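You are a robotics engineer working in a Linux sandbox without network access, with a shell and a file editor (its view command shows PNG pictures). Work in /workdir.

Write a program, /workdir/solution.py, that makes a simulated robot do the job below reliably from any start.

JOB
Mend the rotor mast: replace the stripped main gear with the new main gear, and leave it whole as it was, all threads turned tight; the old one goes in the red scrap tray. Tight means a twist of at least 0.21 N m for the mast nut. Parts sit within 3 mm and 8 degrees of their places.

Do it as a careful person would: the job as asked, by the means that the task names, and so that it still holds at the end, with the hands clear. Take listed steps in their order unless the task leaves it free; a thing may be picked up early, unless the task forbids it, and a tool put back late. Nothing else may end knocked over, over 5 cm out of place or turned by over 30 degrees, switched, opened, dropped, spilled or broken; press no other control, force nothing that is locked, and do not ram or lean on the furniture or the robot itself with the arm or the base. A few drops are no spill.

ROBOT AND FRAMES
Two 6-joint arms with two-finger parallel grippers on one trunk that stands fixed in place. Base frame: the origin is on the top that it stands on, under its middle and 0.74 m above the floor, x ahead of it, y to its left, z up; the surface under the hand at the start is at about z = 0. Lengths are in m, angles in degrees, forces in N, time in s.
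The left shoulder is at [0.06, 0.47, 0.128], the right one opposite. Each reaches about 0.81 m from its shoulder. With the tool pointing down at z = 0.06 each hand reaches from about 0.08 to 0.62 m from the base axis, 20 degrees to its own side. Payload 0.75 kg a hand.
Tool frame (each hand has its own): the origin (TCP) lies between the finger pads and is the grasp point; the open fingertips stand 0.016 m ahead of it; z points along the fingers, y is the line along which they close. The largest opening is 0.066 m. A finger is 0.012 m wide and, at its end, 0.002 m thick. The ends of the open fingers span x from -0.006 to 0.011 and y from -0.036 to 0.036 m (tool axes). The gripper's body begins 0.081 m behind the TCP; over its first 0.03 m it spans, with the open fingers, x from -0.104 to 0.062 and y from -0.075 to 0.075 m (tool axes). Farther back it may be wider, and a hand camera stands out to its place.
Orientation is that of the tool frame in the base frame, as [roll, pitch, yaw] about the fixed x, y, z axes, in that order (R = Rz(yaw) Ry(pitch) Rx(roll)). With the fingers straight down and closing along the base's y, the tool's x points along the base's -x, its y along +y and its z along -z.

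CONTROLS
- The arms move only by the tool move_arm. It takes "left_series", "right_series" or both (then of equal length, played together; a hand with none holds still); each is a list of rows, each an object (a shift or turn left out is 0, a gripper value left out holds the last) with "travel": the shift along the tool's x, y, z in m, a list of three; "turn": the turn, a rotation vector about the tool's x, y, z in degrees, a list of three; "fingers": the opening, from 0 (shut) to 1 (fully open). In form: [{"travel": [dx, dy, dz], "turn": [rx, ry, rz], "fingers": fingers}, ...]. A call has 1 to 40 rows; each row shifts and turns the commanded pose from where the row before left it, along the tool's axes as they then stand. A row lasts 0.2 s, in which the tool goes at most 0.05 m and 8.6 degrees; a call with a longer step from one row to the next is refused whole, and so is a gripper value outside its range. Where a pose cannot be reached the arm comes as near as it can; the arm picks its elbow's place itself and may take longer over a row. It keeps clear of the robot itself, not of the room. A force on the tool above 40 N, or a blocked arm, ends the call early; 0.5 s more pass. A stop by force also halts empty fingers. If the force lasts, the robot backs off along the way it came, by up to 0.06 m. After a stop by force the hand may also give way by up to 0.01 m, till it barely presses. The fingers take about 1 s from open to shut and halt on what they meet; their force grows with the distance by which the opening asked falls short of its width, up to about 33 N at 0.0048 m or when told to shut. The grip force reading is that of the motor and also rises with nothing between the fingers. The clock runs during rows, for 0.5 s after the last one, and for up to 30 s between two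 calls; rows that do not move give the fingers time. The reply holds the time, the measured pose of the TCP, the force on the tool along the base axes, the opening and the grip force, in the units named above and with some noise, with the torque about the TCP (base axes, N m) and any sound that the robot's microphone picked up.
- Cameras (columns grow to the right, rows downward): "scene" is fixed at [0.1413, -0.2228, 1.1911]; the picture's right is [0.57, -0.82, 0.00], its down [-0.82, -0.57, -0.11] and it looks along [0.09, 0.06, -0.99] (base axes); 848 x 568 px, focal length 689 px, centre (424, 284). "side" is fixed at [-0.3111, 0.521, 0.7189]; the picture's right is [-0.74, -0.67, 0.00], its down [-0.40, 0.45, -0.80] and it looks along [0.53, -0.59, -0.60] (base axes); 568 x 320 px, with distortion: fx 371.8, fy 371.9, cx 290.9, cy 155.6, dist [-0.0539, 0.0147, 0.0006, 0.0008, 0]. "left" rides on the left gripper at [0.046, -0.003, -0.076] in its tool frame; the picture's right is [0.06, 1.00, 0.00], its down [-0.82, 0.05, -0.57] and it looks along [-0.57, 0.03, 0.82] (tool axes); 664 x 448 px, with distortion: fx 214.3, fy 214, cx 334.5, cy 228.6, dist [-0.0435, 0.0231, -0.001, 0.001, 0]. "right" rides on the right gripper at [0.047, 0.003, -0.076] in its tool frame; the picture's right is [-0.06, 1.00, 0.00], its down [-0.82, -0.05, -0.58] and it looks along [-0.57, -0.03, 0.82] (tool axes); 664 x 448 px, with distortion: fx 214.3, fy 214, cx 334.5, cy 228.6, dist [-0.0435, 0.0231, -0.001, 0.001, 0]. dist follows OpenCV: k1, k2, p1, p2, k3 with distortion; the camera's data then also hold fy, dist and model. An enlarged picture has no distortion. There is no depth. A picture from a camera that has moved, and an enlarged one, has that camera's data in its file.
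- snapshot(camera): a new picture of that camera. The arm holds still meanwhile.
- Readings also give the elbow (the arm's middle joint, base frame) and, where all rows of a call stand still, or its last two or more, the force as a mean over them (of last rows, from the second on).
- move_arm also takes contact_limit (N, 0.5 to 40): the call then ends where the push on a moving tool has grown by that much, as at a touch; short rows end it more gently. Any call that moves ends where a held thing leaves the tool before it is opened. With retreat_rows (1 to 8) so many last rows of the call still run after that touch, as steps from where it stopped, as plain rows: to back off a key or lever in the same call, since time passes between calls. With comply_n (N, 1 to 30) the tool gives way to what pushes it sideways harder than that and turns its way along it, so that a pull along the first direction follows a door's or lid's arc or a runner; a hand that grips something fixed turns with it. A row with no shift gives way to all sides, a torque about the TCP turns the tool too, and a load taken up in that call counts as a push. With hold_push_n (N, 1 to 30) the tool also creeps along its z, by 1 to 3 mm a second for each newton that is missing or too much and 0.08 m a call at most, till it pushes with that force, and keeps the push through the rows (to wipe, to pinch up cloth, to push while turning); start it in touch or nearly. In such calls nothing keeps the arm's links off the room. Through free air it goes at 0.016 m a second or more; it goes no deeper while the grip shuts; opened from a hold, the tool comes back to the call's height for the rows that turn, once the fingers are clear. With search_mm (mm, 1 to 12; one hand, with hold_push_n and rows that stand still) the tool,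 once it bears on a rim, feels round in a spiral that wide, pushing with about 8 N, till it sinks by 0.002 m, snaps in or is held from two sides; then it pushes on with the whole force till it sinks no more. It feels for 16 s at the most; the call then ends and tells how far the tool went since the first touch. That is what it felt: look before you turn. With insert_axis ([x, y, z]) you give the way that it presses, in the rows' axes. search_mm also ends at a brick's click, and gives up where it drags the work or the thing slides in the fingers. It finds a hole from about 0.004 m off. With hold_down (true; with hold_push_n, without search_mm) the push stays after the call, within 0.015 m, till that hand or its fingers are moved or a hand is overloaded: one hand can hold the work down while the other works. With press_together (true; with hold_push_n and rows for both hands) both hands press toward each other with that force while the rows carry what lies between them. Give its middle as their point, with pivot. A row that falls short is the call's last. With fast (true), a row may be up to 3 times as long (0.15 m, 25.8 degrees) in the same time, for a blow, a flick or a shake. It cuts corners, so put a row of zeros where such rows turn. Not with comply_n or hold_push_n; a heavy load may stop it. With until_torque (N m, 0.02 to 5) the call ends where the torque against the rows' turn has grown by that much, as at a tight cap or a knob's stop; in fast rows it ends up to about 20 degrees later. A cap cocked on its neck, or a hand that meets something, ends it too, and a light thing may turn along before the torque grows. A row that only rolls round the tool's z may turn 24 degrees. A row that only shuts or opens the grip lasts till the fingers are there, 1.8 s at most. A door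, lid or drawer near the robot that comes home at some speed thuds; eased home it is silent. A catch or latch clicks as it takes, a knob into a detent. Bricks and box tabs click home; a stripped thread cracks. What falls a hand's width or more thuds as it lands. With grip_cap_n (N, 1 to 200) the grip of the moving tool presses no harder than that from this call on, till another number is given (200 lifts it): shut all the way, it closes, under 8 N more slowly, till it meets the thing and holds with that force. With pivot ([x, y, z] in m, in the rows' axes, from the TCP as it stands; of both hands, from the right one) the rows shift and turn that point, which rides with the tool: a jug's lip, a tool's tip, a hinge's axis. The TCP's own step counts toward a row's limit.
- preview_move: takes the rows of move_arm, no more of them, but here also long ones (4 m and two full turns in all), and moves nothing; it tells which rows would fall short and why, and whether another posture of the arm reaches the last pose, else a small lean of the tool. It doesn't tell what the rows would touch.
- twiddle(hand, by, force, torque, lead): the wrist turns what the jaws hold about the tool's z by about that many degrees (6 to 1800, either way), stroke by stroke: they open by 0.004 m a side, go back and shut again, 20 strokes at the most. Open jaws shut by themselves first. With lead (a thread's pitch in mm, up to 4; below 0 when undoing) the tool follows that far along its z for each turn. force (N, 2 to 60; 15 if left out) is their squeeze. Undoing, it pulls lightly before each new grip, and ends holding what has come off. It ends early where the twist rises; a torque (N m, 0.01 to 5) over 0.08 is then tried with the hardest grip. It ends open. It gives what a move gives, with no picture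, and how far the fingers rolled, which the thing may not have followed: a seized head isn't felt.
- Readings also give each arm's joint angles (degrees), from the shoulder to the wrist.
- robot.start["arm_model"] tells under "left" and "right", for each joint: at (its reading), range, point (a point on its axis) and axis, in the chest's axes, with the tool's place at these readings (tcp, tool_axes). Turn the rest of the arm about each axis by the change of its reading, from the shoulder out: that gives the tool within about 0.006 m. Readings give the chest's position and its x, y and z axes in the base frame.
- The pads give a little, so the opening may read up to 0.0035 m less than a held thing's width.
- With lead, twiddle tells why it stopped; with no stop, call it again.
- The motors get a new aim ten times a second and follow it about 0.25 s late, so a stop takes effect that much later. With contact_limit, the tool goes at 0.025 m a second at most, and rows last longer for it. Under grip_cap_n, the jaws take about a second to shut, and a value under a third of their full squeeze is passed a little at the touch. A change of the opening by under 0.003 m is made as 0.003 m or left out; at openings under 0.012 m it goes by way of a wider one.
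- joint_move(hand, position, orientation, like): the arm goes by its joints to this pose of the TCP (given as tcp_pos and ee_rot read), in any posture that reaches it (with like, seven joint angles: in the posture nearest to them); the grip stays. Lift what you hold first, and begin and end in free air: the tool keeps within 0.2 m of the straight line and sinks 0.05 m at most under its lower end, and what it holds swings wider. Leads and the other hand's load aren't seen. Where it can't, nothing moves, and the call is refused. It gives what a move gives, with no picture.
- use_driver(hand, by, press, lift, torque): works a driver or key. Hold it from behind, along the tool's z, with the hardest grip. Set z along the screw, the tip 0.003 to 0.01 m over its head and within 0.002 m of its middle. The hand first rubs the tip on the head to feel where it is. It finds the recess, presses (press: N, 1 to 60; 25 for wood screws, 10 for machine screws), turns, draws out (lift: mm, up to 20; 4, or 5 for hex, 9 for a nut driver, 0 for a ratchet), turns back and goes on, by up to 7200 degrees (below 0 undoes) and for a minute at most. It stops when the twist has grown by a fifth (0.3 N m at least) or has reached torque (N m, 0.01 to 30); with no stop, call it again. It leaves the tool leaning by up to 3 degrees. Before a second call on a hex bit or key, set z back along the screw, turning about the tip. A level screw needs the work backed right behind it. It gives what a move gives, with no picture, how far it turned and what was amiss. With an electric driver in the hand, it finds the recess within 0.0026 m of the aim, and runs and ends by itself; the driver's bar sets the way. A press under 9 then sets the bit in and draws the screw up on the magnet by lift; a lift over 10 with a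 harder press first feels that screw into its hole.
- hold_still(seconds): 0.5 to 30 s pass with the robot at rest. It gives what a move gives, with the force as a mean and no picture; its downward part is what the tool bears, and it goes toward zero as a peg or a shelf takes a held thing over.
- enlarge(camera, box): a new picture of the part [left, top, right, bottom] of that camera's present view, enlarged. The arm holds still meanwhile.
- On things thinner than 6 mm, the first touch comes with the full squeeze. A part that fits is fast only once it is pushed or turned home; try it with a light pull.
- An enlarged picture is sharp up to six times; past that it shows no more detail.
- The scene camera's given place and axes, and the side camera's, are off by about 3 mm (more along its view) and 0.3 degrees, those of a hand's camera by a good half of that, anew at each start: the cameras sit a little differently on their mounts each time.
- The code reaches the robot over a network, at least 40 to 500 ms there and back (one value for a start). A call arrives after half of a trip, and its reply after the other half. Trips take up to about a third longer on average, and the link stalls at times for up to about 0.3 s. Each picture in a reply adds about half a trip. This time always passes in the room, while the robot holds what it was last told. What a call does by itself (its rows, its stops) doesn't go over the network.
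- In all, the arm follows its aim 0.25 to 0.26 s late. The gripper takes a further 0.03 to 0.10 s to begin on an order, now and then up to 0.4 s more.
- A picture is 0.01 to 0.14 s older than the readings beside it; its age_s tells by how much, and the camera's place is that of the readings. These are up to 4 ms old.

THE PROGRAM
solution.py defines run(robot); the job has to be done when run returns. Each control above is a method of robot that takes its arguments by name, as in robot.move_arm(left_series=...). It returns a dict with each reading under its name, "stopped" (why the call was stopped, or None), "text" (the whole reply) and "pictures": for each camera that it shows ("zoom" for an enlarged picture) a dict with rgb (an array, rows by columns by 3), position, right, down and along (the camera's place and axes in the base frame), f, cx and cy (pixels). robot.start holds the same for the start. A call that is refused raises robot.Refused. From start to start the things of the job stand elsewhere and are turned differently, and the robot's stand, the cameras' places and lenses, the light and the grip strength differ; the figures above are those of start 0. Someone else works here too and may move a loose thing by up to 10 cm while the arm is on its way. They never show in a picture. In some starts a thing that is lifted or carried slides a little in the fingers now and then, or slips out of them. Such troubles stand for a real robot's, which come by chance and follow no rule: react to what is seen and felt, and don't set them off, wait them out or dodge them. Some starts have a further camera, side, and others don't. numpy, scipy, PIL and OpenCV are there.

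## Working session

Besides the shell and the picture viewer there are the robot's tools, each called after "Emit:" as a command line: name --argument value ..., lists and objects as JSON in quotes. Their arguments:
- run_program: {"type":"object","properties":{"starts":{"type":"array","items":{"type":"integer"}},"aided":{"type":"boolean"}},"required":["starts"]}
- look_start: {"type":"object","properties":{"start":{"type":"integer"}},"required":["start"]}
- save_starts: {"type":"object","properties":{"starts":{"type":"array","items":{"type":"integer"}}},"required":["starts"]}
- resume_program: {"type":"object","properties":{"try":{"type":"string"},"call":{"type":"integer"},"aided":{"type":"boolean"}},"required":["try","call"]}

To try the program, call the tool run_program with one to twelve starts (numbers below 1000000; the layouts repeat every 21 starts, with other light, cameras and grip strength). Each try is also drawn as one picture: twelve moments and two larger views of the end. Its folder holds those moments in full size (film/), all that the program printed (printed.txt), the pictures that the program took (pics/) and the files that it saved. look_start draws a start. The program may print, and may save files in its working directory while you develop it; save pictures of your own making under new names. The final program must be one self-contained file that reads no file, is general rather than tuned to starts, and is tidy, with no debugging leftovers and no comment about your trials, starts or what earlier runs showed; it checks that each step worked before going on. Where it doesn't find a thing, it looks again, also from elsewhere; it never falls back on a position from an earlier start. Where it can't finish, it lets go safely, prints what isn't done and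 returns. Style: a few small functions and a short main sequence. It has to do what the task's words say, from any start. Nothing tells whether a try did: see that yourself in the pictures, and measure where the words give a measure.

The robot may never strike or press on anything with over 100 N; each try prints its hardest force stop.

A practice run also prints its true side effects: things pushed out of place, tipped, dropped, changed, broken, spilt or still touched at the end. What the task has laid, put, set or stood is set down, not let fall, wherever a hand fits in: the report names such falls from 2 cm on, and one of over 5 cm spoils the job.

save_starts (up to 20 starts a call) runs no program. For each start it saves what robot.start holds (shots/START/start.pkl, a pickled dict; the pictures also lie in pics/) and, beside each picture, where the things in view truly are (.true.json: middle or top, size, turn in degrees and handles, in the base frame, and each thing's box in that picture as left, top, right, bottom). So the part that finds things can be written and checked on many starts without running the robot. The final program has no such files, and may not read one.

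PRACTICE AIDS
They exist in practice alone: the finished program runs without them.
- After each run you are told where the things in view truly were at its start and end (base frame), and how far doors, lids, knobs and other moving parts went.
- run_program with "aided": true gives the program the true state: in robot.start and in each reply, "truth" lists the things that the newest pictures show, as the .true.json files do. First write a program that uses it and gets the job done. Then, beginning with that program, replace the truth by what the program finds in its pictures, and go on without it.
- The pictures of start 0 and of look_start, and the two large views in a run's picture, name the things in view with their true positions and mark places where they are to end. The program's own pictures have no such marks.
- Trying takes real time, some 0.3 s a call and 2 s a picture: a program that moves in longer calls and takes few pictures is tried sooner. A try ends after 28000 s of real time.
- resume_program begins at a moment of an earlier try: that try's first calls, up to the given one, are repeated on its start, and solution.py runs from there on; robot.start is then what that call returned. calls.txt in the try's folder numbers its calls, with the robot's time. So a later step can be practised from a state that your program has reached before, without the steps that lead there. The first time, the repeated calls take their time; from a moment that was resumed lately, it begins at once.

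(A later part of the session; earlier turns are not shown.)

```bash
cd /workdir/dev && cat hooks.py; cat fb2.py; cat cal1.py | head -40; cat /tmp/opt.py; ls /workdir; ls /workdir/shots | wc -l
```

```text
# ---- dev hooks
import pickle, os, time, traceback, builtins
np.set_printoptions(precision=4, suppress=True, linewidth=220)
NAMES = {'stripped gear': 'stripped main gear', 'new gear': 'main gear'}
HALF = {'mast nut': .007, 'rotor head': .0145, 'swashplate': .018, 'bearing block': .014, 'stripped gear': .014, 'new gear': .014, 'scrap tray': .0125}
LOG = open('log.txt', 'w', buffering=1); REC = open('rec.pk', 'wb')
def log(*a): builtins.print(*a, file=LOG)
def print(*a): builtins.print(f'[{SPY.n}]', *a); log(f'[{SPY.n}] PRINT', *a)
class Spy:
    def __init__(s, robot): s.r = robot; s.n = 0; s.truth = {}; s.start = robot.start; s.Refused = robot.Refused; s.last = robot.start if 'left_tcp_pos' in robot.start else None; s.k = 0
    def __getattr__(s, name):
        def call(**k):
            t = time.time(); r = getattr(s.r, name)(**k); s.n += 1
            a = TIMES.setdefault(name, [0, 0.0, 0]); a[0] += 1; a[1] += time.time() - t; a[2] += len(k.get('left_series', k.get('right_series', [])))
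            if 'left_tcp_pos' in r: s.last = r
            if r.get('truth') is not None:
                tr = r['truth']; tr = tr['things'] if isinstance(tr, dict) else tr
                held = [NAMES.get(h.part.name, h.part.name) for h in (BENCH.left, BENCH.right) if h.part]
                for t in tr:
                    o = s.truth.get(t['name'])
                    if o and 'centre' in t and t['name'] not in held and not o['held'] and norm(np.subtract(o['centre'], t['centre'])) > .004:
                        log(f"[{s.n}] MOVED {t['name']} {o['centre']} (call {o['n']}) -> {t['centre']} yaw {o.get('yaw')}->{t.get('yaw')} tilt {t.get('tilt')}")
                    if o and t['name'] == 'rotor head' and t['name'] not in held and not o['held'] and abs(t['yaw'] - o['yaw']) > 1.5:
                        log(f"[{s.n}] TURNED head {o['yaw']} (call {o['n']}) -> {t['yaw']}")
                    s.truth[t['name']] = dict(t, n=s.n, held=t['name'] in held)
            odd = [l for l in r['text'].split('\n') if name in ('move_arm', 'hold_still') and not l.startswith(('t:', 'left_', 'right_', 'chest', 'stopped')) and 'joints allow' not in l and l.strip()]
            if r.get('stopped') or odd: log(f'[{s.n}] !!', str(r.get('stopped'))[:90], ' | '.join(odd)[:200], [(h.side, (h.tool()[:3, 3] * 1000).round(), r[h.side + '_tcp_pos'], r[h.side + '_width']) for h in (BENCH.left, BENCH.right) if h.side + '_series' in k])
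            return r
        return call
SPY = BENCH = None; TIMES = {}
def D(A): return 'None' if A is None else f"{(A[:3,3]*1000).round(1)} y{yaw_of(A):.1f} l{lean_of(A):.1f}"
def vs_truth(name, A):
    t = SPY.truth.get(NAMES.get(name, name))
    if not t or t['n'] < SPY.n - 2 or A is None: return ''
    B = pose(*SITE) if SITE else BENCH.right.board
    c = carry(B @ A, np.array([-.004 * (name == 'swashplate'), 0, HALF[name]]))
    return f" |est-true {((c - t['centre'])*1000).round(1)} ty{t['yaw']+90:.1f} tt{t['tilt']}"
def record(kind, views, **k):
    pics = [(dict(v.lens, rgb=cv2.imencode('.png', v.lens['rgb'])[1]), cv2.imencode('.png', v.clear.astype(np.uint8))[1]) for v in views]
    pickle.dump(dict(kind=kind, n=SPY.n, pics=pics, site=SITE, truth={a: b for a, b in SPY.truth.items() if b['n'] >= SPY.n - 2}, places={a: b.place for a, b in things(BENCH).items()}, **k), REC); REC.flush()
SITE = None
LASTFIT = []
_fit, _search, _colour = fit, search, View.colour
def fit(views, shape, seen, doubt, screens=(), starts=6):
    r = _fit(views, shape, seen, doubt, screens, starts); LASTFIT[:] = [r[2], r[0], -1]
    SPY.k += 1
    if PICS:
        from PIL import Image
        view, frame = views[-1], seen(r[0]); im = view.lens['rgb'].copy()
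        X = carry(frame, shape.edges(inv(frame)[:3, 3])[:, 0])
        for u in view.project(X[view.shows(X, screens)]): cv2.circle(im, tuple(int(x) for x in np.round(u * 16)), 12, (255, 0, 255), -1, cv2.LINE_AA, 4)
        Image.fromarray(im).save(f'f{SPY.n:04d}_{SPY.k}.jpg', quality=88)
    return r
def colour(*a):
    r = _colour(*a); LASTFIT[2] = r; return r
View.colour = colour
def wrapm(cls, name, after):
    f = getattr(cls, name)
    def g(self, *a, **k):
        n0 = SPY.n; t0 = self.tool()
        r = f(self, *a, **k)
        after(self, r, n0, t0, *a, **k); return r
    setattr(cls, name, g)
def F(h): return SPY.last[h.side + '_wrist_force'] if SPY.last else ''
def E(e): return f"{(e[:3]*1000).round(1)} {np.degrees(e[3:]).round(1)}"
wrapm(Hand, 'locate', lambda h, r, n0, t0, *a: log(f'[{SPY.n}] look {r} s{LASTFIT[0]:.2f} shift {E(gap(t0, h.tool()))} at {(h.tool()[:3,3]*1000).round()}'))
wrapm(Hand, 'check_hold', lambda h, r, n0, t0, *a: log(f'[{SPY.n}] hold {r} {h.part.name} s{LASTFIT[0]:.2f} w{h.width} d {E(LASTFIT[1])} part {D(h.tool() @ h.hold)}' + vs_truth(h.part.name, h.tool() @ h.hold)))
wrapm(Hand, 'calibrate', lambda h, r, n0, t0: log(f'[{SPY.n}] calibrate s{LASTFIT[0]:.2f} {E(LASTFIT[1])} eye {(h.eye[:3,3]*1000).round(1)}'))
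wrapm(Hand, 'lower', lambda h, r, n0, t0, p: log(f'[{SPY.n}] lower x{SPY.n-n0} {r*1000:.1f} part {D(h.tool() @ h.hold)} F{F(h)}'))
wrapm(Arm, 'move', lambda h, r, n0, t0, g, *a, **k: VERBOSE and log(f'[{SPY.n}]   move x{SPY.n-n0} to {(g[:3,3]*1000).round()} err {E(gap(g, h.tool()))}'))
wrapm(Arm, 'glide', lambda h, r, n0, t0, g, *a, **k: VERBOSE > 1 and log(f'[{SPY.n}]     glide to {(g[:3,3]*1000).round()} err {E(gap(g, h.tool()))} F{F(h)}'))
wrapm(Arm, 'roll', lambda h, r, n0, t0, *a, **k: log(f'[{SPY.n}] roll {a[0]:.0f} {r} q6 {h.wrist():.1f} tw {h.twist:.2f} at {(h.tool()[:3,3]*1000).round(1)} w{h.width} F{F(h)}'))
_spot = spot
def spot(views, camera, thing, around, radius, *a, **k):
    if RECORD: record('spot', views, camera=camera, thing=thing.name, around=around, radius=radius)
    r = _spot(views, camera, thing, around, radius, *a, **k)
    log(f'[{SPY.n}] spot {thing.name} {r} r{radius} c0 s{LASTFIT[0]:.2f} t{LASTFIT[2]:.2f} {D(thing.place)}' + vs_truth(thing.name, thing.place)); return r
def things(b): return {k: v for k, v in vars(b).items() if isinstance(v, Thing)}
def save(b, i):
    key = {id(v): k for k, v in things(b).items()}
    st = dict(n=SPY.n, site=SITE, places={k: v.place for k, v in things(b).items()},
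              hands={s: {k: (key.get(id(v)) if k == 'part' else v) for k, v in vars(getattr(b, s)).items() if k != 'robot'} for s in ('left', 'right')})
    pickle.dump(st, open(f'state{i}.pkl', 'wb')); log(f'==== step {i} {STEPS[i][0] if i < len(STEPS) else ""} at call {SPY.n} ({time.time()-T0:.0f} s, cpu {time.process_time():.0f})')
def run(robot):
    global SPY, BENCH, SITE, T0
    T0 = time.time(); SPY = Spy(robot); first = 0
    if RESUME:
        st = pickle.load(open(f'/workdir/runs/{RESUME[0]}/state{RESUME[1]}.pkl', 'rb')); first = RESUME[1]
        SPY.start = dict(pickle.load(open(f'/workdir/runs/{RESUME[0]}/start.pk', 'rb'))); SPY.n = st['n']; SITE = st['site']
    pickle.dump(dict(SPY.start), open('start.pk', 'wb'))
    b = BENCH = Bench(SPY)
    if RESUME:
        for k, v in st['places'].items(): getattr(b, k).place = v
        for s, v in st['hands'].items():
            h = getattr(b, s); vars(h).update(v); h.part = h.part and getattr(b, h.part)
            if FOREIGN: h.note(robot.start); h.command = h.relaxed()
    elif 'truth' in robot.start:
        tr = robot.start['truth']; tr = tr['things'] if isinstance(tr, dict) else tr
        SITE = [t['centre'][:2] for t in tr if t['name'] == 'mast stand'][0]
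    try:
        for i, (name, step) in enumerate(STEPS):
            if first <= i < LAST:
                save(b, i)
                if not persist(b, step): print('NOT DONE', name); return
        save(b, min(LAST, len(STEPS)))
        if LAST > 20 and not b.head.seated():
            print('REDO head', D(b.head.place)); globals().update(LOW=0)
            work_through(b, HEAD_ANEW); print('after redo', b.head.seated(), D(b.head.place))
        extra(b)
    except Exception as e: traceback.print_exc(file=LOG); print('FAILED', repr(e))
def extra(b): pass
RESUME, LAST, VERBOSE, PICS, RECORD = None, 99, 1, True, True
FORCE = FOREIGN = 0
_whereabouts, _overview = whereabouts, overview
def whereabouts(bench, hand, thing):
    skip = FORCE and thing.place is not None and not thing.on_mast()
    for k, place in enumerate(_whereabouts(bench, hand, thing)):
        log(f'[{SPY.n}] whereabouts {thing.name} {k} {D(place)}', 'skipped' if skip and k == 0 else '')
        if not (skip and k == 0): yield place
def overview(*a):
    return FORCE < 2 and _overview(*a)
from cal1 import *
exec(open('/workdir/dev/p3.py').read())
import os, time
STACK = BOARD + STAND + OLD_GEAR.at(pose(z=.046)) + BLOCK.at(pose(z=.074)) + SWASHPLATE.at(pose(z=.102)) + HEAD.at(pose(z=.138)) + NUT.at(pose(z=.167))
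def board(picture, doubt=spread([0.006, 0.006, 1e-4], [0.01, 0.01, 1])):
    view, camera = View(picture), camera_of(picture)
    gear = search(view, camera, OLD_GEAR, pose(0.35, z=0.046), [(0, -0.35), (0.7, 0.35)], 0.003, [0])
    area = gear[:2, 3] + [[-0.02], [0.02]]
    rough = search(view, camera, BOARD, pose(*gear[:2, 3]), area, 0.004, range(-180, 180, 2))
    change, _, support = fit([view], STACK, lambda change: inv(camera) @ shifted(rough, change), doubt)
    return shifted(rough, change), support, gear
def D(p): return f'({p[0,3]*1000:.0f} {p[1,3]*1000:.0f} y{yaw_of(p):.1f})'
def cases():
    seen = set()
    for d in sorted(glob.glob('/workdir/runs/0[234][0-9]_start*'))[::-1]:
        n = int(d.split('/')[-1][:3]); st = int(d.split('start')[1])
        if n not in (22, 23, 28, 30, 31, 38, 41) or st in seen: continue
        seen.add(st); yield st, d
def true_y(st): return -0.03 if st % 21 == 15 else -0.08
def one(a):
    st, d = a; out = []
    for tag, f in (('rest', sorted(glob.glob(d + '/pics/*scene.png'))[1]), ('start', d + '/pics/000_scene.png'), ('side', d + '/pics/000_side.png')):
        if not os.path.exists(f): continue
        pic = load(f); p, s, g = board(pic)
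        ok = norm(p[:2, 3] - [0.27, true_y(st)]) < 0.025 and abs(yaw_of(p)) < 1.5
        out.append((st, tag, ok, round(s, 2), D(p), D(g), np.array(pic['position'])))
    return out
if __name__ == '__main__':
    from multiprocessing import Pool
    cv2.setNumThreads(1)
    with Pool(2) as pool: R = sum(pool.map(one, list(cases())), [])
    for tag in ('rest', 'start', 'side'):
        r = [x for x in R if x[1] == tag]
        print(tag, len(r), 'ok', sum(x[2] for x in r), 'support of ok', np.percentile([x[3] for x in r if x[2]], [0, 5, 50, 100]))
        for x in r:
            if not x[2] or x[3] < 0.55 or x[0] == 400: print('   ', *x)
    print(np.array([x[6] for x in R if x[1] == 'side']).round(2).tolist())
import sys, json, glob, pickle
exec(open('/workdir/dev/p1.py').read()); exec(open('/workdir/dev/p2.py').read())
from PIL import Image
np.set_printoptions(precision=2, suppress=True, linewidth=200)
def load(f):
    d = json.load(open(f[:-4] + '.json')); d['rgb'] = np.array(Image.open(f).convert('RGB')); return d
if __name__ == '__main__':
    d = '/workdir/runs/039_start310/pics/'
    print(json.load(open(d + '008_right.json'))); print(json.load(open(d + '009_zoom.json')))
    ims = []
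    for r in ('039_start310', '023_start14', '030_start100', '030_start111'):
        f = sorted(glob.glob(f'/workdir/runs/{r}/pics/*zoom.png'))[1]
        im = Image.open(f).convert('RGB'); print(f, im.size)
        a = np.array(im).astype(float); a = (255 * (a / 255) ** 0.5).astype(np.uint8)
        ims.append(Image.fromarray(a).crop((120, 110, 560, 400)).resize((880, 580), Image.LANCZOS))
    M = Image.new('RGB', (1760, 1160))
    for i, im in enumerate(ims): M.paste(im, (i % 2 * 880, i // 2 * 580))
    M.save('/tmp/a.png')
VERBOSE=1; PICS=False
_wide = wide_views
def wide_views(robot, hand):
    global FORCE
    oblique = robot.start['pictures']['scene']['position'][2] < 1.0
    for v in _wide(robot, hand):
        if oblique or v[2] > 1: yield v
    FORCE = 0
_fb = find_board
def find_board(b):
    r = _fb(b); log(f'[{SPY.n}] BOARD s{LASTFIT[0]:.2f} {D(r)}'); return r
_survey = survey
def survey2(b):
    global FORCE
    _survey(b); FORCE = int(b.robot.start['pictures']['scene']['position'][2] < 1.0)
STEPS[0] = ('find the work', survey2)
dev
pics
runs
shots
solution.py
start0
20
```

```bash
cd /workdir/runs && grep -v "^\[[0-9]*\]   move\|roll" 042_start0/log.txt | awk '/step 7/,/step 8/' | cut -c1-200; echo; grep -v "^\[[0-9]*\]   move\|roll" 042_start202/log.txt | awk '/step 0/,/step 5/' | cut -c1-200 | head -70
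```

```text
==== step 7 fit the new gear at call 213 (594 s, cpu 45)
[216] look True s0.72 shift [26.3  6.1  4.4] [-3.4  1.6 -2.5] at [ 76. 307. 225.]
[218] look True s0.82 shift [-17.4   8.3  -0.3] [ 0.2 -0.2  0.1] at [-18. 129. 221.]
[218] whereabouts new gear 0 [-31.3 317.7  10. ] y-25.8 l0.3 
[222] look True s0.77 shift [ 2.1  1.3 -0.7] [-0.  -0.2  0.1] at [-29. 318. 139.]
[222] spot new gear True r0.12 c0 s0.56 t1.00 [  1.1 337.4  11.4] y-31.2 l1.7 |est-true [-1.3 -0.9  1.4] ty-31.0 tt0
[224] look True s0.82 shift [ 0.6 -0.5 -0.3] [-0.2 -0.1 -0.1] at [  0. 337. 139.]
[224] spot new gear True r0.12 c0 s0.56 t1.00 [  1.3 337.8  11.9] y-32.1 l1.8 |est-true [-1.1 -0.4  1.9] ty-31.0 tt0
[227] look True s0.76 shift [-0.3  0.7  0.1] [-0.1  0.   0. ] at [  0. 335.  72.]
[228] spot new gear True r0.01 c0 s0.55 t1.00 [  1.8 337.5   9.3] y-31.9 l0.1 |est-true [-0.2 -0.4 -0.7] ty-31.0 tt0
[234] look True s0.88 shift [-1.4 -0.3  0.1] [ 0.1  0.2 -0.1] at [ 71. 197.  90.]
[235] hold True new gear s0.60 w0.0304 d [ 0.8  0.2 -0.1] [-0.1 -0.1  0.1] part [ 68.7 200.1  59.5] y-0.3 l0.2 |est-true [ 0.7  0.  -0.5] ty1.0 tt1
[237] lower x1 -0.3 part [ 69.3 200.    9.7] y0.1 l0.0 F[-3.0, 2.9, 15.0]
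[245] look True s0.73 shift [-1.9  0.6 -0.1] [-0.   0.2 -0. ] at [ -1.   2. 224.]
[247] look True s0.73 shift [-0.2  0.7 -0.4] [ 0.1 -0.  -0. ] at [  1.  -0. 140.]
[247] whereabouts new gear 0 [ 69.3 200.   10. ] y0.1 l0.0 
[252] look True s0.95 shift [ 1.3 -0.   0.2] [-0.  -0.3  0.1] at [ 70. 200. 141.]
[252] spot new gear True r0.12 c0 s0.58 t1.00 [ 68.6 201.5  11.4] y2.3 l2.3 |est-true [-1.   1.6  1.4] ty1.0 tt0
[256] look True s0.87 shift [ 0.   0.2 -0.2] [ 0.1 -0.  -0.1] at [ 66. 205.  72.]
[257] spot new gear True r0.01 c0 s0.61 t1.00 [ 68.9 199.6   9.4] y0.5 l0.3 |est-true [-0.1 -0.3 -0.6] ty1.0 tt0
[261] !! stopped in row 5 (left hand): the held thing left the tool; the commanded pose is now the   [('left', array([ 67., 202.,  40.]), [0.3351, 0.1183, 0.0827], 0.0)]
[263] PRINT the new gear is not between the fingers
[272] look True s0.80 shift [ 1.  -1.6  0.4] [-0.4  0.1 -0.1] at [ 51. 299. 221.]
[275] look True s0.79 shift [-0.4  0.6  0.2] [ 0.2 -0.1  0.1] at [ -2. 121. 222.]
[275] whereabouts new gear 0 [ 68.6 198.5  10. ] y0.1 l0.0 
[278] look True s0.95 shift [-0.3 -0.2 -0.3] [-0.   0.  -0.1] at [ 68. 199. 141.]
[278] spot new gear True r0.12 c0 s0.57 t1.00 [ 66.9 200.7  11.6] y6.2 l1.9 |est-true [-0.4  1.1  1.6] ty5.0 tt0
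[280] MOVED main gear [0.337, 0.12, 0.024] (call 279) -> [0.388, 0.037, 0.024] yaw -85.0->-84.0 tilt 0
[281] look True s0.88 shift [-0.5 -0.  -0.1] [ 0.   0.1 -0. ] at [ 69. 198.  72.]
[282] spot new gear False r0.01 c0 s0.08 t-1.00 [ 66.9 200.7  11.6] y6.2 l1.9 |est-true [-51.4  84.1   1.6] ty6.0 tt0
[282] PRINT the new gear is not where it was
[291] look True s0.78 shift [ 1.1 -0.4  0.4] [-0.2 -0.   0. ] at [ 50. 300. 220.]
[294] look True s0.81 shift [-0.1  0.5  0.1] [ 0.2 -0.2  0.1] at [  0. 121. 222.]
[294] whereabouts new gear 0 [ 66.9 200.7  11.6] y6.2 l1.9 
[297] look True s0.95 shift [-0.5 -0.1 -0.4] [-0.   0.1  0.1] at [ 67. 201. 139.]
[297] spot new gear True r0.12 c0 s0.57 t1.00 [117.1 118.2  12.6] y7.6 l0.6 |est-true [-0.9  1.4  2.6] ty6.0 tt0
[302] look True s0.88 shift [-0.1 -0.2 -0.3] [ 0. -0.  0.] at [118. 117. 137.]
[302] spot new gear True r0.12 c0 s0.63 t1.00 [117.5 117.3  13. ] y5.6 l0.2 |est-true [-0.6  0.3  3. ] ty6.0 tt0
[305] look True s0.75 shift [-0.1  0.2 -0. ] [ 0. -0. -0.] at [119. 116.  77.]
[306] spot new gear True r0.01 c0 s0.54 t1.00 [118.3 116.7   8.9] y7.3 l0.1 |est-true [ 0.3 -0.3 -1.1] ty6.0 tt0
[315] look True s0.95 shift [-0.  -0.1 -0. ] [-0.  0. -0.] at [ 71. 197.  90.]
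[316] hold True new gear s0.63 w0.0308 d [ 0.2  0.1 -0.3] [ 0.2 -0.  -3.3] part [ 69.5 200.1  59.4] y3.2 l0.1 |est-true [ 0.5  0.1 -0.6] ty3.0 tt0
[318] lower x1 -0.4 part [ 70.3 199.9   9.6] y0.1 l0.0 F[-0.5, 0.9, 17.3]
[326] look True s0.76 shift [-0.   1.3  0.5] [-0. -0.  0.] at [ -1.   3. 223.]
[328] look True s0.74 shift [-0.2  0.4 -0.4] [ 0.  -0.1 -0. ] at [  0.  -0. 141.]
[328] whereabouts new gear 0 [ 70.3 199.9  10. ] y0.1 l0.0 
[333] look True s0.95 shift [-0.2 -0.5  0.4] [-0.2  0.   0. ] at [ 69. 198. 139.]
[333] spot new gear True r0.12 c0 s0.58 t1.00 [ 69.  201.9  11.8] y2.1 l1.8 |est-true [-0.3  1.2  1.8] ty0.0 tt0
[337] look True s0.89 shift [ 0.2  0.1 -0.1] [-0.  -0.   0.1] at [ 65. 205.  72.]
[338] spot new gear True r0.01 c0 s0.59 t1.00 [ 69.  200.7   9.5] y0.1 l0.2 |est-true [-0.1 -0.3 -0.5] ty0.0 tt0
[342] !! stopped in row 6 (left hand): the held thing left the tool; the commanded pose is now the   [('left', array([ 68., 203.,  41.]), [0.3348, 0.1201, 0.0857], 0.0)]
[344] PRINT the new gear is not between the fingers
[353] look True s0.78 shift [ 0.6 -0.8  0.5] [-0.1  0.  -0.2] at [ 50. 299. 221.]
[356] look True s0.80 shift [ 0.2  0.4 -0.1] [ 0.2 -0.   0.1] at [  1. 120. 221.]
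[356] whereabouts new gear 0 [ 68.3 200.3  10. ] y-0.1 l0.0 
[360] look True s0.96 shift [-0.2 -0.  -0.4] [ 0.  0. -0.] at [ 67. 201. 141.]
[360] spot new gear True r0.12 c0 s0.55 t1.00 [ 67.9 202.   12.2] y9.3 l1.9 |est-true [-0.3  1.4  2.2] ty8.0 tt0
[363] look True s0.92 shift [-0.5 -0.   0.1] [ 0.   0.1 -0. ] at [ 70. 200.  74.]
[364] spot new gear True r0.01 c0 s0.55 t1.00 [ 68.5 201.    9.6] y8.6 l0.2 |est-true [ 0.5  0.1 -0.4] ty8.0 tt0
[370] look True s0.96 shift [ 0.3 -0.  -0.2] [-0.  -0.1  0. ] at [ 72. 197.  92.]
[371] hold True new gear s0.61 w0.0311 d [-0.4  0.1 -0.4] [ 0.1 -0.1 -2.3] part [ 70.8 199.2  61.7] y2.5 l0.4 |est-true [-0.2  0.3 -0.3] ty3.0 tt0
[373] lower x1 -0.3 part [ 70.2 200.5   9.7] y0.0 l0.1 F[0.3, 2.1, 17.8]
[381] look True s0.78 shift [-0.3  0.8  0.5] [-0.   0.   0.1] at [ -2.   2. 221.]
[383] look True s0.75 shift [-0.1  0.2 -0.6] [ 0.1 -0.1 -0.1] at [  0.   0. 140.]
[383] whereabouts new gear 0 [ 70.2 200.5  10. ] y0.0 l0.0 
[388] look True s0.96 shift [-0.1 -0.3  0.3] [-0.1 -0.   0. ] at [ 70. 200. 139.]
[388] spot new gear True r0.12 c0 s0.56 t1.00 [ 69.1 201.3  11.4] y1.7 l1.4 |est-true [-1.2  1.5  1.4] ty1.0 tt0
[392] look True s0.85 shift [ 0.1  0.1 -0.3] [0. 0. 0.] at [ 67. 204.  71.]
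[393] spot new gear True r0.01 c0 s0.61 t1.00 [ 69.6 200.6   9.5] y0.1 l0.2 |est-true [-0.4  0.7 -0.5] ty1.0 tt0
[402] look True s0.74 shift [-0.1 -0.1  0.2] [-0.  0. -0.] at [ -3.   2. 229.]
[403] hold True new gear s0.62 w0.0304 d [0.3 0.  0.6] [-1.7 -0.2 -3.4] part [ -1.4  -0.1 197.4] y3.9 l0.0 |est-true [-0.4 -0.1 -0.6] ty4.0 tt1
[411] lower x7 0.1 part [ 0.7 -1.3 46.1] y-0.1 l0.4 F[-1.9, 3.3, 12.0]
[415] look True s0.36 shift [ 0.1 -0.  -0. ] [ 0.  -0.  -0.1] at [  0.   1. 110.]
[416] spot new gear True r0.006 c0 s0.55 t1.00 [ 0.3 -0.8 45.2] y1.0 l0.0 |est-true [-0.7  0.3 -0.8] ty0.0 tt0
==== step 8 refit the block at call 419 (1107 s, cpu 96)

==== step 0 find the work at call 0 (0 s, cpu 1)
[4] calibrate s0.94 [-0.5  1.1 -0. ] [ 0.  0. -0.] eye [ 46.3  -1.9 -75. ]
[8] calibrate s0.95 [ 0.6 -1.1  1.4] [-0.  0.  0.] eye [ 45.3   1.5 -74.4]
[13] BOARD s0.81 [276.1 -70.7   0. ] y-4.1 l0.0
[14] spot new gear True r0.45 c0 s0.75 t1.00 [-13.9 285.3  10.9] y-13.9 l1.6 |est-true [-31.3 -14.8   0.9] ty161.0 tt0
[15] spot scrap tray False r0.45 c0 s0.48 t-1.00 None
[17] look True s0.81 shift [-5.4  7.7  3.1] [ 2.8  1.2 -0.8] at [ 47. -93. 253.]
[19] look True s0.84 shift [6.  3.5 0.7] [ 0.  0. -0.] at [  7. -16. 242.]
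[21] spot scrap tray True r0.45 c0 s0.95 t1.00 [  21.2 -262.2    9.6] y4.6 l2.5 |est-true [  5.9 -12.6  -0.9] ty0.0 tt0
[21] whereabouts scrap tray 0 [  21.2 -262.2    9.6] y4.6 l2.5 
[24] look True s0.86 shift [-6.4 -0.6  0.6] [-0.1  0.3  0.3] at [  15. -261.  139.]
[24] spot scrap tray True r0.12 c0 s0.90 t1.00 [  13.7 -250.5   10. ] y0.1 l1.1 |est-true [-1.4 -0.3 -0.5] ty0.0 tt0
==== step 1 unscrew the nut at call 24 (63 s, cpu 13)
[30] look True s0.72 shift [ 2.   0.5 -0.8] [ 0.  -0.1 -0.5] at [  0.  -0. 226.]
[31] spot mast nut True r0.006 c0 s0.79 t1.00 [ -0.3  -0.3 166.6] y0.0 l0.0 |est-true [-0.3 -0.3 -0.4] ty0.0 tt0
[39] look True s0.69 shift [-0.4  0.4  0.4] [-0.  -0.  -0.1] at [  0.   0. 190.]
[40] spot mast nut True r0.006 c0 s0.83 t1.00 [ -0.1  -0.2 168.1] y0.0 l0.0 |est-true [-0.1 -0.2  0.1] ty-30.0 tt0
[46] look True s0.70 shift [ 0.1 -0.1  0.3] [-0.1  0.  -0. ] at [  1.   0. 192.]
[47] spot mast nut True r0.006 c0 s0.83 t1.00 [ -0.2  -0.2 169.3] y0.0 l0.0 |est-true [-0.2 -0.2  0.3] ty-60.0 tt0
[53] look True s0.71 shift [0.2 0.1 0. ] [-0.  0. -0.] at [  0.   0. 193.]
[54] spot mast nut True r0.006 c0 s0.83 t1.00 [ -0.2  -0.2 170.6] y0.0 l0.1 |est-true [-0.2 -0.1  0.6] ty270.0 tt0
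[60] look True s0.71 shift [0.  0.  0.1] [-0.  0.  0.] at [  0.   0. 194.]
[61] spot mast nut True r0.006 c0 s0.84 t1.00 [ -0.2  -0.1 171.7] y0.0 l0.0 |est-true [-0.2 -0.1  0.7] ty240.0 tt0
[67] look True s0.72 shift [-0.2  0.1 -0. ] [-0. -0.  0.] at [ -0.   0. 195.]
[68] spot mast nut True r0.006 c0 s0.84 t1.00 [ -0.1  -0.1 173.1] y0.0 l0.1 |est-true [-0.1 -0.1  0.1] ty211.0 tt0
[74] look True s0.70 shift [ 0.1  0.3 -0.1] [-0.  -0.  -0.1] at [  0.  -0. 196.]
[75] spot mast nut True r0.006 c0 s0.84 t1.00 [ -0.1   0.1 174. ] y0.0 l0.1 |est-true [-0.1  0.2 -0. ] ty182.0 tt0
==== step 2 take off the nut at call 82 (247 s, cpu 20)
[82] whereabouts mast nut 0 [ -0.1   0.1 174. ] y0.0 l0.1 
[84] look True s0.71 shift [ 0.2 -0.2  0.2] [ 0.  -0.   0.2] at [  1.   1. 222.]
[85] spot mast nut True r0.006 c0 s0.79 t1.00 [  0.4   0.6 174.6] y0.0 l0.1 |est-true [0.4 0.6 0.6] ty152.0 tt0
[88] look True s0.74 shift [-0.2 -0.3  0. ] [0.  0.  0.2] at [  0.   1. 223.]
[89] spot mast nut True r0.006 c0 s0.86 t1.00 [  0.2   0.4 174.4] y0.0 l0.0 |est-true [0.2 0.4 0.4] ty152.0 tt0
[96] look True s0.90 shift [-1.2 -0.6 -0.6] [-0.2  0.2  0.1] at [ 133. -199.   78.]
[97] hold True mast nut s0.85 w0.0307 d [-0.2 -0.2  1.7] [ 0.  -0.3  0. ] part [ 133.4 -198.8   56.6] y0.3 l0.4 |est-true [-0.6  0.1  0.6] ty152.0 tt0
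[99] lower x1 1.2 part [ 135.3 -198.7   11.2] y-0.1 l0.2 F[-5.3, -2.2, 21.4]
==== step 3 take off the head at call 103 (288 s, cpu 23)
[103] whereabouts rotor head 0 [  0.   0. 138.] y0.0 l0.0 
[108] look True s0.59 shift [0.2 0.6 0.4] [ 0.3 -0.1 -0.1] at [  1.   0. 226.]
[109] spot rotor head True r0.006 c0 s0.69 t0.93 [ -0.4   0.  137.9] y0.1 l0.2 |est-true [-0.3  0.  -0.6] ty0.0 tt0
[113] look True s0.56 shift [-0.2  0.1 -0.2] [0.  0.  0.2] at [  1.   4. 185.]
[114] spot rotor head True r0.006 c0 s0.79 t0.91 [  0.   -0.  137.8] y0.1 l0.3 |est-true [-0.   0.  -0.7] ty0.0 tt0
[122] !! stopped in row 7 (right hand): the held thing left the tool; the commanded pose is now the heard: thud [('right', array([ -1.,   2., 220.]), [0.4022, -0.1516, 0.2191], 0.0)]
[124] PRINT the rotor head is not between the fingers
[128] whereabouts rotor head 0 [129.1 -71.6  10. ] y0.1 l0.0 
[131] look True s0.70 shift [ 0.1 -1.1 -1.3] [ 0.   0.2 -0.1] at [128. -70. 142.]
[131] spot rotor head False r0.12 c0 s0.53 t-1.00 [129.1 -71.6  10. ] y0.1 l0.0 |est-true [  6.1 -10.6  -1.5] ty0.0 tt90
[135] spot rotor head True r0.45 c0 s0.73 t1.00 [116.4 -68.5   9.7] y2.6 l1.7 |est-true [-6.2 -7.7 -1.8] ty0.0 tt90
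[135] whereabouts rotor head 1 [116.4 -68.5   9.7] y2.6 l1.7 
[138] look True s0.70 shift [0.1 0.1 0. ] [ 0.1 -0.   0. ] at [117. -65. 141.]
[138] spot rotor head False r0.12 c0 s0.53 t-1.00 [116.4 -68.5   9.7] y2.6 l1.7 |est-true [-6.2 -7.7 -1.8] ty0.0 tt90
[138] whereabouts rotor head 2 [  0.   0. 138.] y0.1 l0.0 
[142] look True s0.83 shift [-0.2  0.4  1.2] [ 0.  -0.2 -0.1] at [ -2.  -1. 225.]
[143] spot rotor head False r0.006 c0 s0.22 t-1.00 [  0.   0. 138.] y0.1 l0.0 |est-true [-123.    61.   126.5] ty0.0 tt90
[143] whereabouts rotor head 3 [ 110. -130.   10.] y0.1 l0.0 
[146] look True s0.86 shift [-0.5 -0.  -0.3] [-0.   0.1  0.1] at [ 109. -131.  141.]
[146] spot rotor head True r0.12 c0 s0.60 t0.93 [119.3 -59.4  11.7] y-0.3 l6.1 |est-true [-3.3  0.1  0.1] ty0.0 tt90
[151] look True s0.70 shift [ 0.1 -0.4 -0.6] [-0.  0. -0.] at [118. -62. 140.]
[151] spot rotor head False r0.12 c0 s0.53 t-1.00 [119.3 -59.4  11.7] y-0.3 l6.1 |est-true [-3.3  0.1  0.1] ty0.0 tt90
[151] whereabouts rotor head 4 [ -50. -130.   10.] y0.1 l0.0 
[156] look True s0.78 shift [0.7 1.8 1.5] [ 0.1 -0.2  0.1] at [ -47. -129.  141.]
[156] spot rotor head False r0.12 c0 s0.43 t-1.00 [ -50. -130.   10.] y0.1 l0.0 |est-true [-173.   -69.    -1.5] ty0.0 tt90
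[156] whereabouts rotor head 5 [ 110. -270.   10.] y0.1 l0.0 
[161] look True s0.89 shift [-0.7  0.4 -0.7] [ 0.   0.1 -0.1] at [ 110. -267.  139.]
[161] spot rotor head False r0.12 c0 s0.38 t-1.00 [ 110. -270.   10.] y0.1 l0.0 |est-true [ -13.  -209.    -1.5] ty0.0 tt90
[161] whereabouts rotor head 6 [ -50. -270.   10.] y0.1 l0.0 
[163] look True s0.83 shift [0.8 0.1 0.9] [-0.  -0.   0.1] at [ -49. -272.  141.]
[163] spot rotor head False r0.12 c0 s0.48 t-1.00 [ -50. -270.   10.] y0.1 l0.0 |est-true [-173.  -209.    -1.5] ty0.0 tt90
[163] whereabouts rotor head 7 [110.  -0.  10.] y0.1 l0.0 
[168] look True s0.72 shift [-0.5 -0.8 -0.1] [-0.   0.1 -0.1] at [109.  -0. 142.]
```

```bash
cd /workdir/runs && grep -v "^\[[0-9]*\]   move\|roll" 042_start202/log.txt | awk '/step 3/,/step 4/' | cut -c1-200 | tail -n +35 | head -70; echo ......; grep -v "^\[[0-9]*\]   move\|roll" 042_start202/log.txt | awk '/step 10/,/step 11/' | cut -c1-200 | head -70; cat 042_start202/printed.txt
```

```text
[168] spot rotor head True r0.12 c0 s0.58 t1.00 [121.5 -61.    8.2] y-0.5 l6.1 |est-true [-2.8 -0.9 -3.4] ty0.0 tt90
[174] look True s0.69 shift [ 0.1 -0.1 -0.4] [-0.  0. -0.] at [123. -60. 138.]
[174] spot rotor head True r0.12 c0 s0.59 t0.95 [121.3 -59.1   8.3] y-1.0 l7.8 |est-true [-3.2  0.6 -3.3] ty0.0 tt90
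[180] look True s0.88 shift [-0.6  0.5 -0.2] [0.  0.  0.1] at [119. -59.  60.]
[181] spot rotor head True r0.01 c0 s0.48 t1.00 [121.1 -60.3  12.3] y-0.8 l7.6 |est-true [-3.1 -0.9  0.6] ty0.0 tt90
[188] look True s0.92 shift [ 0.1 -0.1  0.2] [-0. -0.  0.] at [129. -69.  81.]
[189] hold True rotor head s0.56 w0.0288 d [ 0.8  2.4 -1.8] [0.8 1.3 0.7] part [126.8 -73.   62.9] y-0.8 l1.7 |est-true [-3.4 -1.6  2.4] ty-1.0 tt93
[191] lower x1 3.7 part [130.2 -70.   13.7] y-0.2 l0.6 F[-4.5, -3.9, 14.8]
==== step 4 take off the swashplate at call 195 (505 s, cpu 55)
......
==== step 10 refit the head at call 429 (1107 s, cpu 106)
[429] whereabouts rotor head 0 [130.2 -70.   10. ] y-0.2 l0.0 
[432] look True s0.65 shift [-0.4 -0.2 -1.2] [-0.   0.1 -0. ] at [130. -70. 142.]
[432] spot rotor head True r0.12 c0 s0.58 t0.89 [130.  -66.1  11.6] y-0.7 l3.1 |est-true [-3.8  2.6  0.1] ty0.0 tt90
[438] look True s0.96 shift [-0.3 -0.   0. ] [0.1 0.  0. ] at [130. -63.  61.]
[439] spot rotor head True r0.01 c0 s0.50 t0.93 [127.2 -68.6  13. ] y0.6 l9.8 |est-true [-3.6 -0.8  1.3] ty0.0 tt90
[449] look True s0.73 shift [-0.1 -0.6  0.9] [-0.1 -0.1 -0. ] at [  3.   2. 216.]
[450] hold True rotor head s0.54 w0.029 d [ 0.2  3.  -2.8] [ 0.7 -0.6  1.3] part [ -0.3  -1.5 198.3] y-1.3 l0.8 |est-true [-3.5 -1.5  1.8] ty-1.0 tt87
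[452] lower x1 39.5 part [  0.7  -0.2 177.4] y0.2 l1.1 F[2.5, 3.5, 18.7]
[455] look True s0.79 shift [0.3 0.2 0.3] [ 0.1 -0.1 -0. ] at [  2.   2. 220.]
[456] hold True rotor head s0.58 w0.0286 d [-1.2 -0.3 -0.6] [-0.1  1.1 -0.1] part [ -0.9   0.2 203.5] y0.1 l0.8 |est-true [-2.9 -0.6  2. ] ty0.0 tt90
[459] lower x1 40.3 part [ -0.4   0.9 178.2] y0.2 l1.3 F[3.9, 4.8, 10.3]
[462] look True s0.83 shift [-0. -0. -0.] [ 0.  0. -0.] at [  2.   2. 218.]
[463] hold True rotor head s0.57 w0.0286 d [-0.1  0.   0.1] [-0.1 -0.  -0. ] part [ -1.   -0.  201.4] y0.1 l0.1 |est-true [-4.  -0.   1.9] ty0.0 tt90
[465] lower x1 40.2 part [  0.8   0.6 178.1] y0.0 l1.2 F[2.8, 3.0, 16.4]
[466] PRINT the rotor head does not go down the mast
[472] look True s0.93 shift [-0.4  0.2 -0.7] [-0.  0. -0.] at [134. -68.  76.]
[473] hold True rotor head s0.57 w0.0286 d [-0.1  0.   0.1] [ 0. -0. -0.] part [130.9 -69.6  59.2] y0.1 l0.2 |est-true [-3.1 -0.7  2.7] ty0.0 tt90
[475] lower x1 3.8 part [130.3 -69.1  13.8] y-0.0 l0.3 F[-3.2, -3.3, 21.4]
[479] whereabouts rotor head 0 [130.3 -69.1  10. ] y-0.0 l0.0 
[485] look True s0.67 shift [ 0.3 -0.  -0.4] [ 0.  -0.  -0.1] at [130. -69. 139.]
[485] spot rotor head True r0.12 c0 s0.66 t0.96 [130.1 -68.3  10.6] y-0.4 l5.8 |est-true [-3.7  0.4 -1. ] ty0.0 tt90
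[491] look True s0.95 shift [-0.3 -0.  -0.1] [ 0.   0.1 -0. ] at [128. -70.  62.]
[492] spot rotor head True r0.01 c0 s0.48 t0.99 [129.  -69.2  13.1] y0.1 l4.5 |est-true [-3.8 -0.3  1.6] ty0.0 tt90
[499] !! stopped in row 6 (right hand): the held thing left the tool; the commanded pose is now the  [('right', array([127., -68.,  84.]), [0.3999, -0.1524, 0.1274], 0.0)]
[501] PRINT the rotor head is not between the fingers
[505] whereabouts rotor head 0 [126.  -71.3  10. ] y0.2 l0.0 
[510] look True s0.68 shift [ 0.4 -0.1 -0.1] [ 0. -0. -0.] at [128. -70. 143.]
[510] spot rotor head True r0.12 c0 s0.78 t1.00 [105.6 -69.4   7.8] y-0.7 l0.3 |est-true [-0.5  0.6 -2.7] ty-1.0 tt0
[513] look True s0.89 shift [-0.2  0.4 -0.1] [ 0.  -0.   0.1] at [108. -64.  60.]
[514] spot rotor head True r0.01 c0 s0.73 t1.00 [105.5 -70.1   9.5] y-0.7 l0.5 |est-true [-0.4  0.  -1. ] ty-1.0 tt0
[525] look True s0.82 shift [ 0.5 -0.5  1.2] [ 0.  -0.2 -0.1] at [ -1.   1. 220.]
[526] hold True rotor head s0.71 w0.0304 d [ 0.8  0.1 -1.5] [ 0.3 -0.2  0.2] part [ -1.9  -2.6 201.8] y-0.4 l0.5 |est-true [-1.  -0.5 -0.7] ty0.0 tt0
[531] lower x3 -0.6 part [  0.1   0.4 137.3] y0.1 l0.6 F[-0.9, 2.1, 17.5]
[536] look True s0.55 shift [ 0.1 -0.3  0.5] [ 0.  0. -0.] at [  2.   4. 223.]
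[537] spot rotor head True r0.006 c0 s0.74 t1.00 [  0.1   0.3 137.1] y0.1 l0.2 |est-true [-0.9 -0.7 -1.4] ty0.0 tt0
==== step 11 start the nut at call 537 (1376 s, cpu 129)
[124] the rotor head is not between the fingers
[466] the rotor head does not go down the mast
[501] the rotor head is not between the fingers
```

```bash
cd /workdir/runs && grep -H "left the tool" 0[234]*/log.txt | cut -c1-260 | sed 's/the commanded pose is now the//; s/stopped in//' | head -50; echo; grep -H "" 028*/printed.txt 031*/printed.txt 038*/printed.txt 041*/printed.txt | cut -c1-150
```

```text
021_start0/log.txt:[165] !!  row 5 (right hand): the held thing left the tool;  measured one stopped in row 5 (right hand): the held thing left the tool; the commanded pose is now the measured one
021_start0/log.txt:[168] !!  row 4 (right hand): the held thing left the tool;  measured one stopped in row 4 (right hand): the held thing left the tool; the commanded pose is now the measured one
021_start9/log.txt:[310] !!  row 4 (right hand): the held thing left the tool;  measured one stopped in row 4 (right hand): the held thing left the tool; the commanded pose is now the measured one
022_start10/log.txt:[186] !!  row 6 (right hand): the held thing left the tool;   [('right', array([-1., -1., 77.]), [0.2739, -0.0871, 0.1166], 0.0092)]
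022_start11/log.txt:[366] !!  row 7 (right hand): the held thing left the tool;   [('right', array([129., -67.,  30.]), [0.4043, -0.1538, 0.0896], 0.0)]
022_start15/log.txt:[158] !!  row 6 (right hand): the held thing left the tool;   [('right', array([  0.,   3., 142.]), [0.2717, -0.0336, 0.1814], 0.0076)]
022_start19/log.txt:[184] !!  row 6 (right hand): the held thing left the tool;   [('right', array([-1., -2., 77.]), [0.2689, -0.083, 0.1266], 0.0092)]
022_start5/log.txt:[111] !!  row 8 (right hand): the held thing left the tool;   [('right', array([130., -66., 223.]), [0.402, -0.1501, 0.0785], 0.0)]
022_start9/log.txt:[249] !!  row 6 (left hand): the held thing left the tool;    [('left', array([ 70., 202.,  41.]), [0.3389, 0.1204, 0.0872], 0.0)]
022_start9/log.txt:[336] !!  row 7 (right hand): the held thing left the tool;   [('right', array([ -38., -125.,   39.]), [0.2338, -0.2101, 0.0904], 0.0)]
023_start18/log.txt:[347] !!  row 5 (right hand): the held thing left the tool;   [('right', array([  81., -108.,   50.]), [0.3493, -0.1862, 0.0905], 0.0)]
023_start24/log.txt:[161] !!  row 6 (right hand): the held thing left the tool;   [('right', array([ -0.,   2., 140.]), [0.2712, -0.081, 0.1698], 0.0096)]
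030_start100/log.txt:[156] !!  row 5 (right hand): the held thing left the tool;   [('right', array([  0.,   4., 104.]), [0.2683, -0.081, 0.1358], 0.0096)]
030_start102/log.txt:[328] !!  row 7 (right hand): the held thing left the tool;   [('right', array([  44., -124.,   90.]), [0.3104, -0.202, 0.1413], 0.0)]
030_start102/log.txt:[352] !!  row 5 (right hand): the held thing left the tool;   [('right', array([  43., -122.,   89.]), [0.3097, -0.1998, 0.1222], 0.0)]
030_start103/log.txt:[160] !!  row 4 (right hand): the held thing left the tool;  heard: thud [('right', array([ -37., -124.,  223.]), [0.2283, -0.2026, 0.1427], 0.0)]
030_start103/log.txt:[405] !!  row 5 (right hand): the held thing left the tool;   [('right', array([129., -66.,  30.]), [0.3981, -0.1438, 0.0597], 0.0)]
030_start111/log.txt:[138] !!  row 4 (right hand): the held thing left the tool;   [('right', array([  43., -125.,   99.]), [0.3163, -0.2106, 0.0611], 0.0)]
030_start111/log.txt:[272] !!  row 6 (left hand): the held thing left the tool;    [('left', array([-18., 313.,  41.]), [0.2565, 0.2384, 0.0901], 0.0)]
036_start10/log.txt:[82] !!  row 7 (right hand): the held thing left the tool;  heard: thud [('right', array([ 134., -200.,  223.]), [0.4032, -0.2837, 0.0798], 0.0)]
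036_start10/log.txt:[247] !!  row 1 (left hand): the held thing left the tool;    [('left', array([ 67., 269.,  87.]), [0.3343, 0.1819, 0.0885], 0.0)]
040_start14/log.txt:[333] !!  row 4 (right hand): the held thing left the tool;   [('right', array([  41., -124.,   88.]), [0.3108, -0.2034, 0.1102], 0.0)]
042_start0/log.txt:[261] !!  row 5 (left hand): the held thing left the tool;    [('left', array([ 67., 202.,  40.]), [0.3351, 0.1183, 0.0827], 0.0)]
042_start0/log.txt:[342] !!  row 6 (left hand): the held thing left the tool;    [('left', array([ 68., 203.,  41.]), [0.3348, 0.1201, 0.0857], 0.0)]
042_start202/log.txt:[122] !!  row 7 (right hand): the held thing left the tool;  heard: thud [('right', array([ -1.,   2., 220.]), [0.4022, -0.1516, 0.2191], 0.0)]
042_start202/log.txt:[499] !!  row 6 (right hand): the held thing left the tool;   [('right', array([127., -68.,  84.]), [0.3999, -0.1524, 0.1274], 0.0)]

028_start20/printed.txt:the swashplate is not between the fingers
028_start20/printed.txt:the bearing block is not where it was
028_start44/printed.txt:the new gear is not where it was
028_start44/printed.txt:the new gear is not between the fingers
028_start45/printed.txt:the swashplate is not where it was
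028_start47/printed.txt:the new gear is not where it was
028_start48/printed.txt:the new gear is not where it was
028_start61/printed.txt:the new gear is not where it was
028_start70/printed.txt:the new gear is not where it was
028_start70/printed.txt:the new gear is not where it was
031_start201/printed.txt:the mast nut is not where it was
031_start201/printed.txt:the mast nut is not where it was
031_start201/printed.txt:the right arm does not get to its goal
031_start201/printed.txt:the right arm does not get to its goal
031_start201/printed.txt:the right arm does not get to its goal
031_start201/printed.txt:the right arm does not get to its goal
031_start201/printed.txt:not done: start the nut, tighten the nut
031_start202/printed.txt:the bearing block is not where it was
031_start207/printed.txt:the swashplate is not where it was
031_start208/printed.txt:the mast nut is not where it was
038_start300/printed.txt:the rotor head is not between the fingers
038_start300/printed.txt:the mast nut is not where it was
038_start305/printed.txt:the bearing block is not between the fingers
038_start305/printed.txt:the new gear is not between the fingers
038_start305/printed.txt:the swashplate is not between the fingers
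038_start307/printed.txt:the new gear is not where it was
038_start309/printed.txt:the swashplate is not between the fingers
038_start309/printed.txt:the new gear is not where it was
038_start310/printed.txt:the rotor head does not sit right
038_start310/printed.txt:the rotor head does not sit right
038_start310/printed.txt:the rotor head does not sit right
038_start310/printed.txt:the rotor head does not sit right
038_start310/printed.txt:the rotor head does not sit right
038_start310/printed.txt:the rotor head does not sit right
038_start310/printed.txt:not done: tighten the nut
038_start311/printed.txt:the mast nut is not between the fingers
041_start400/printed.txt:the board was not found
041_start400/printed.txt:the board was not found
041_start400/printed.txt:the board was not found
041_start400/printed.txt:the board was not found
041_start400/printed.txt:the board was not found
041_start400/printed.txt:the board was not found
041_start400/printed.txt:not done: find the work, unscrew the nut, take off the nut, take off the head, take off the swashplate, take off the block, s
041_start406/printed.txt:the new gear is not where it was
041_start408/printed.txt:the bearing block is not between the fingers
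```

```bash
cd /workdir/runs && ls 042_start202 | head -30
```

```text
calls.txt
film
film.png
log.txt
pics
printed.txt
rec.pk
solution.py
start.pk
state0.pkl
state1.pkl
state10.pkl
state11.pkl
state12.pkl
state13.pkl
state14.pkl
state2.pkl
state3.pkl
state4.pkl
state5.pkl
state6.pkl
state7.pkl
state8.pkl
state9.pkl
```

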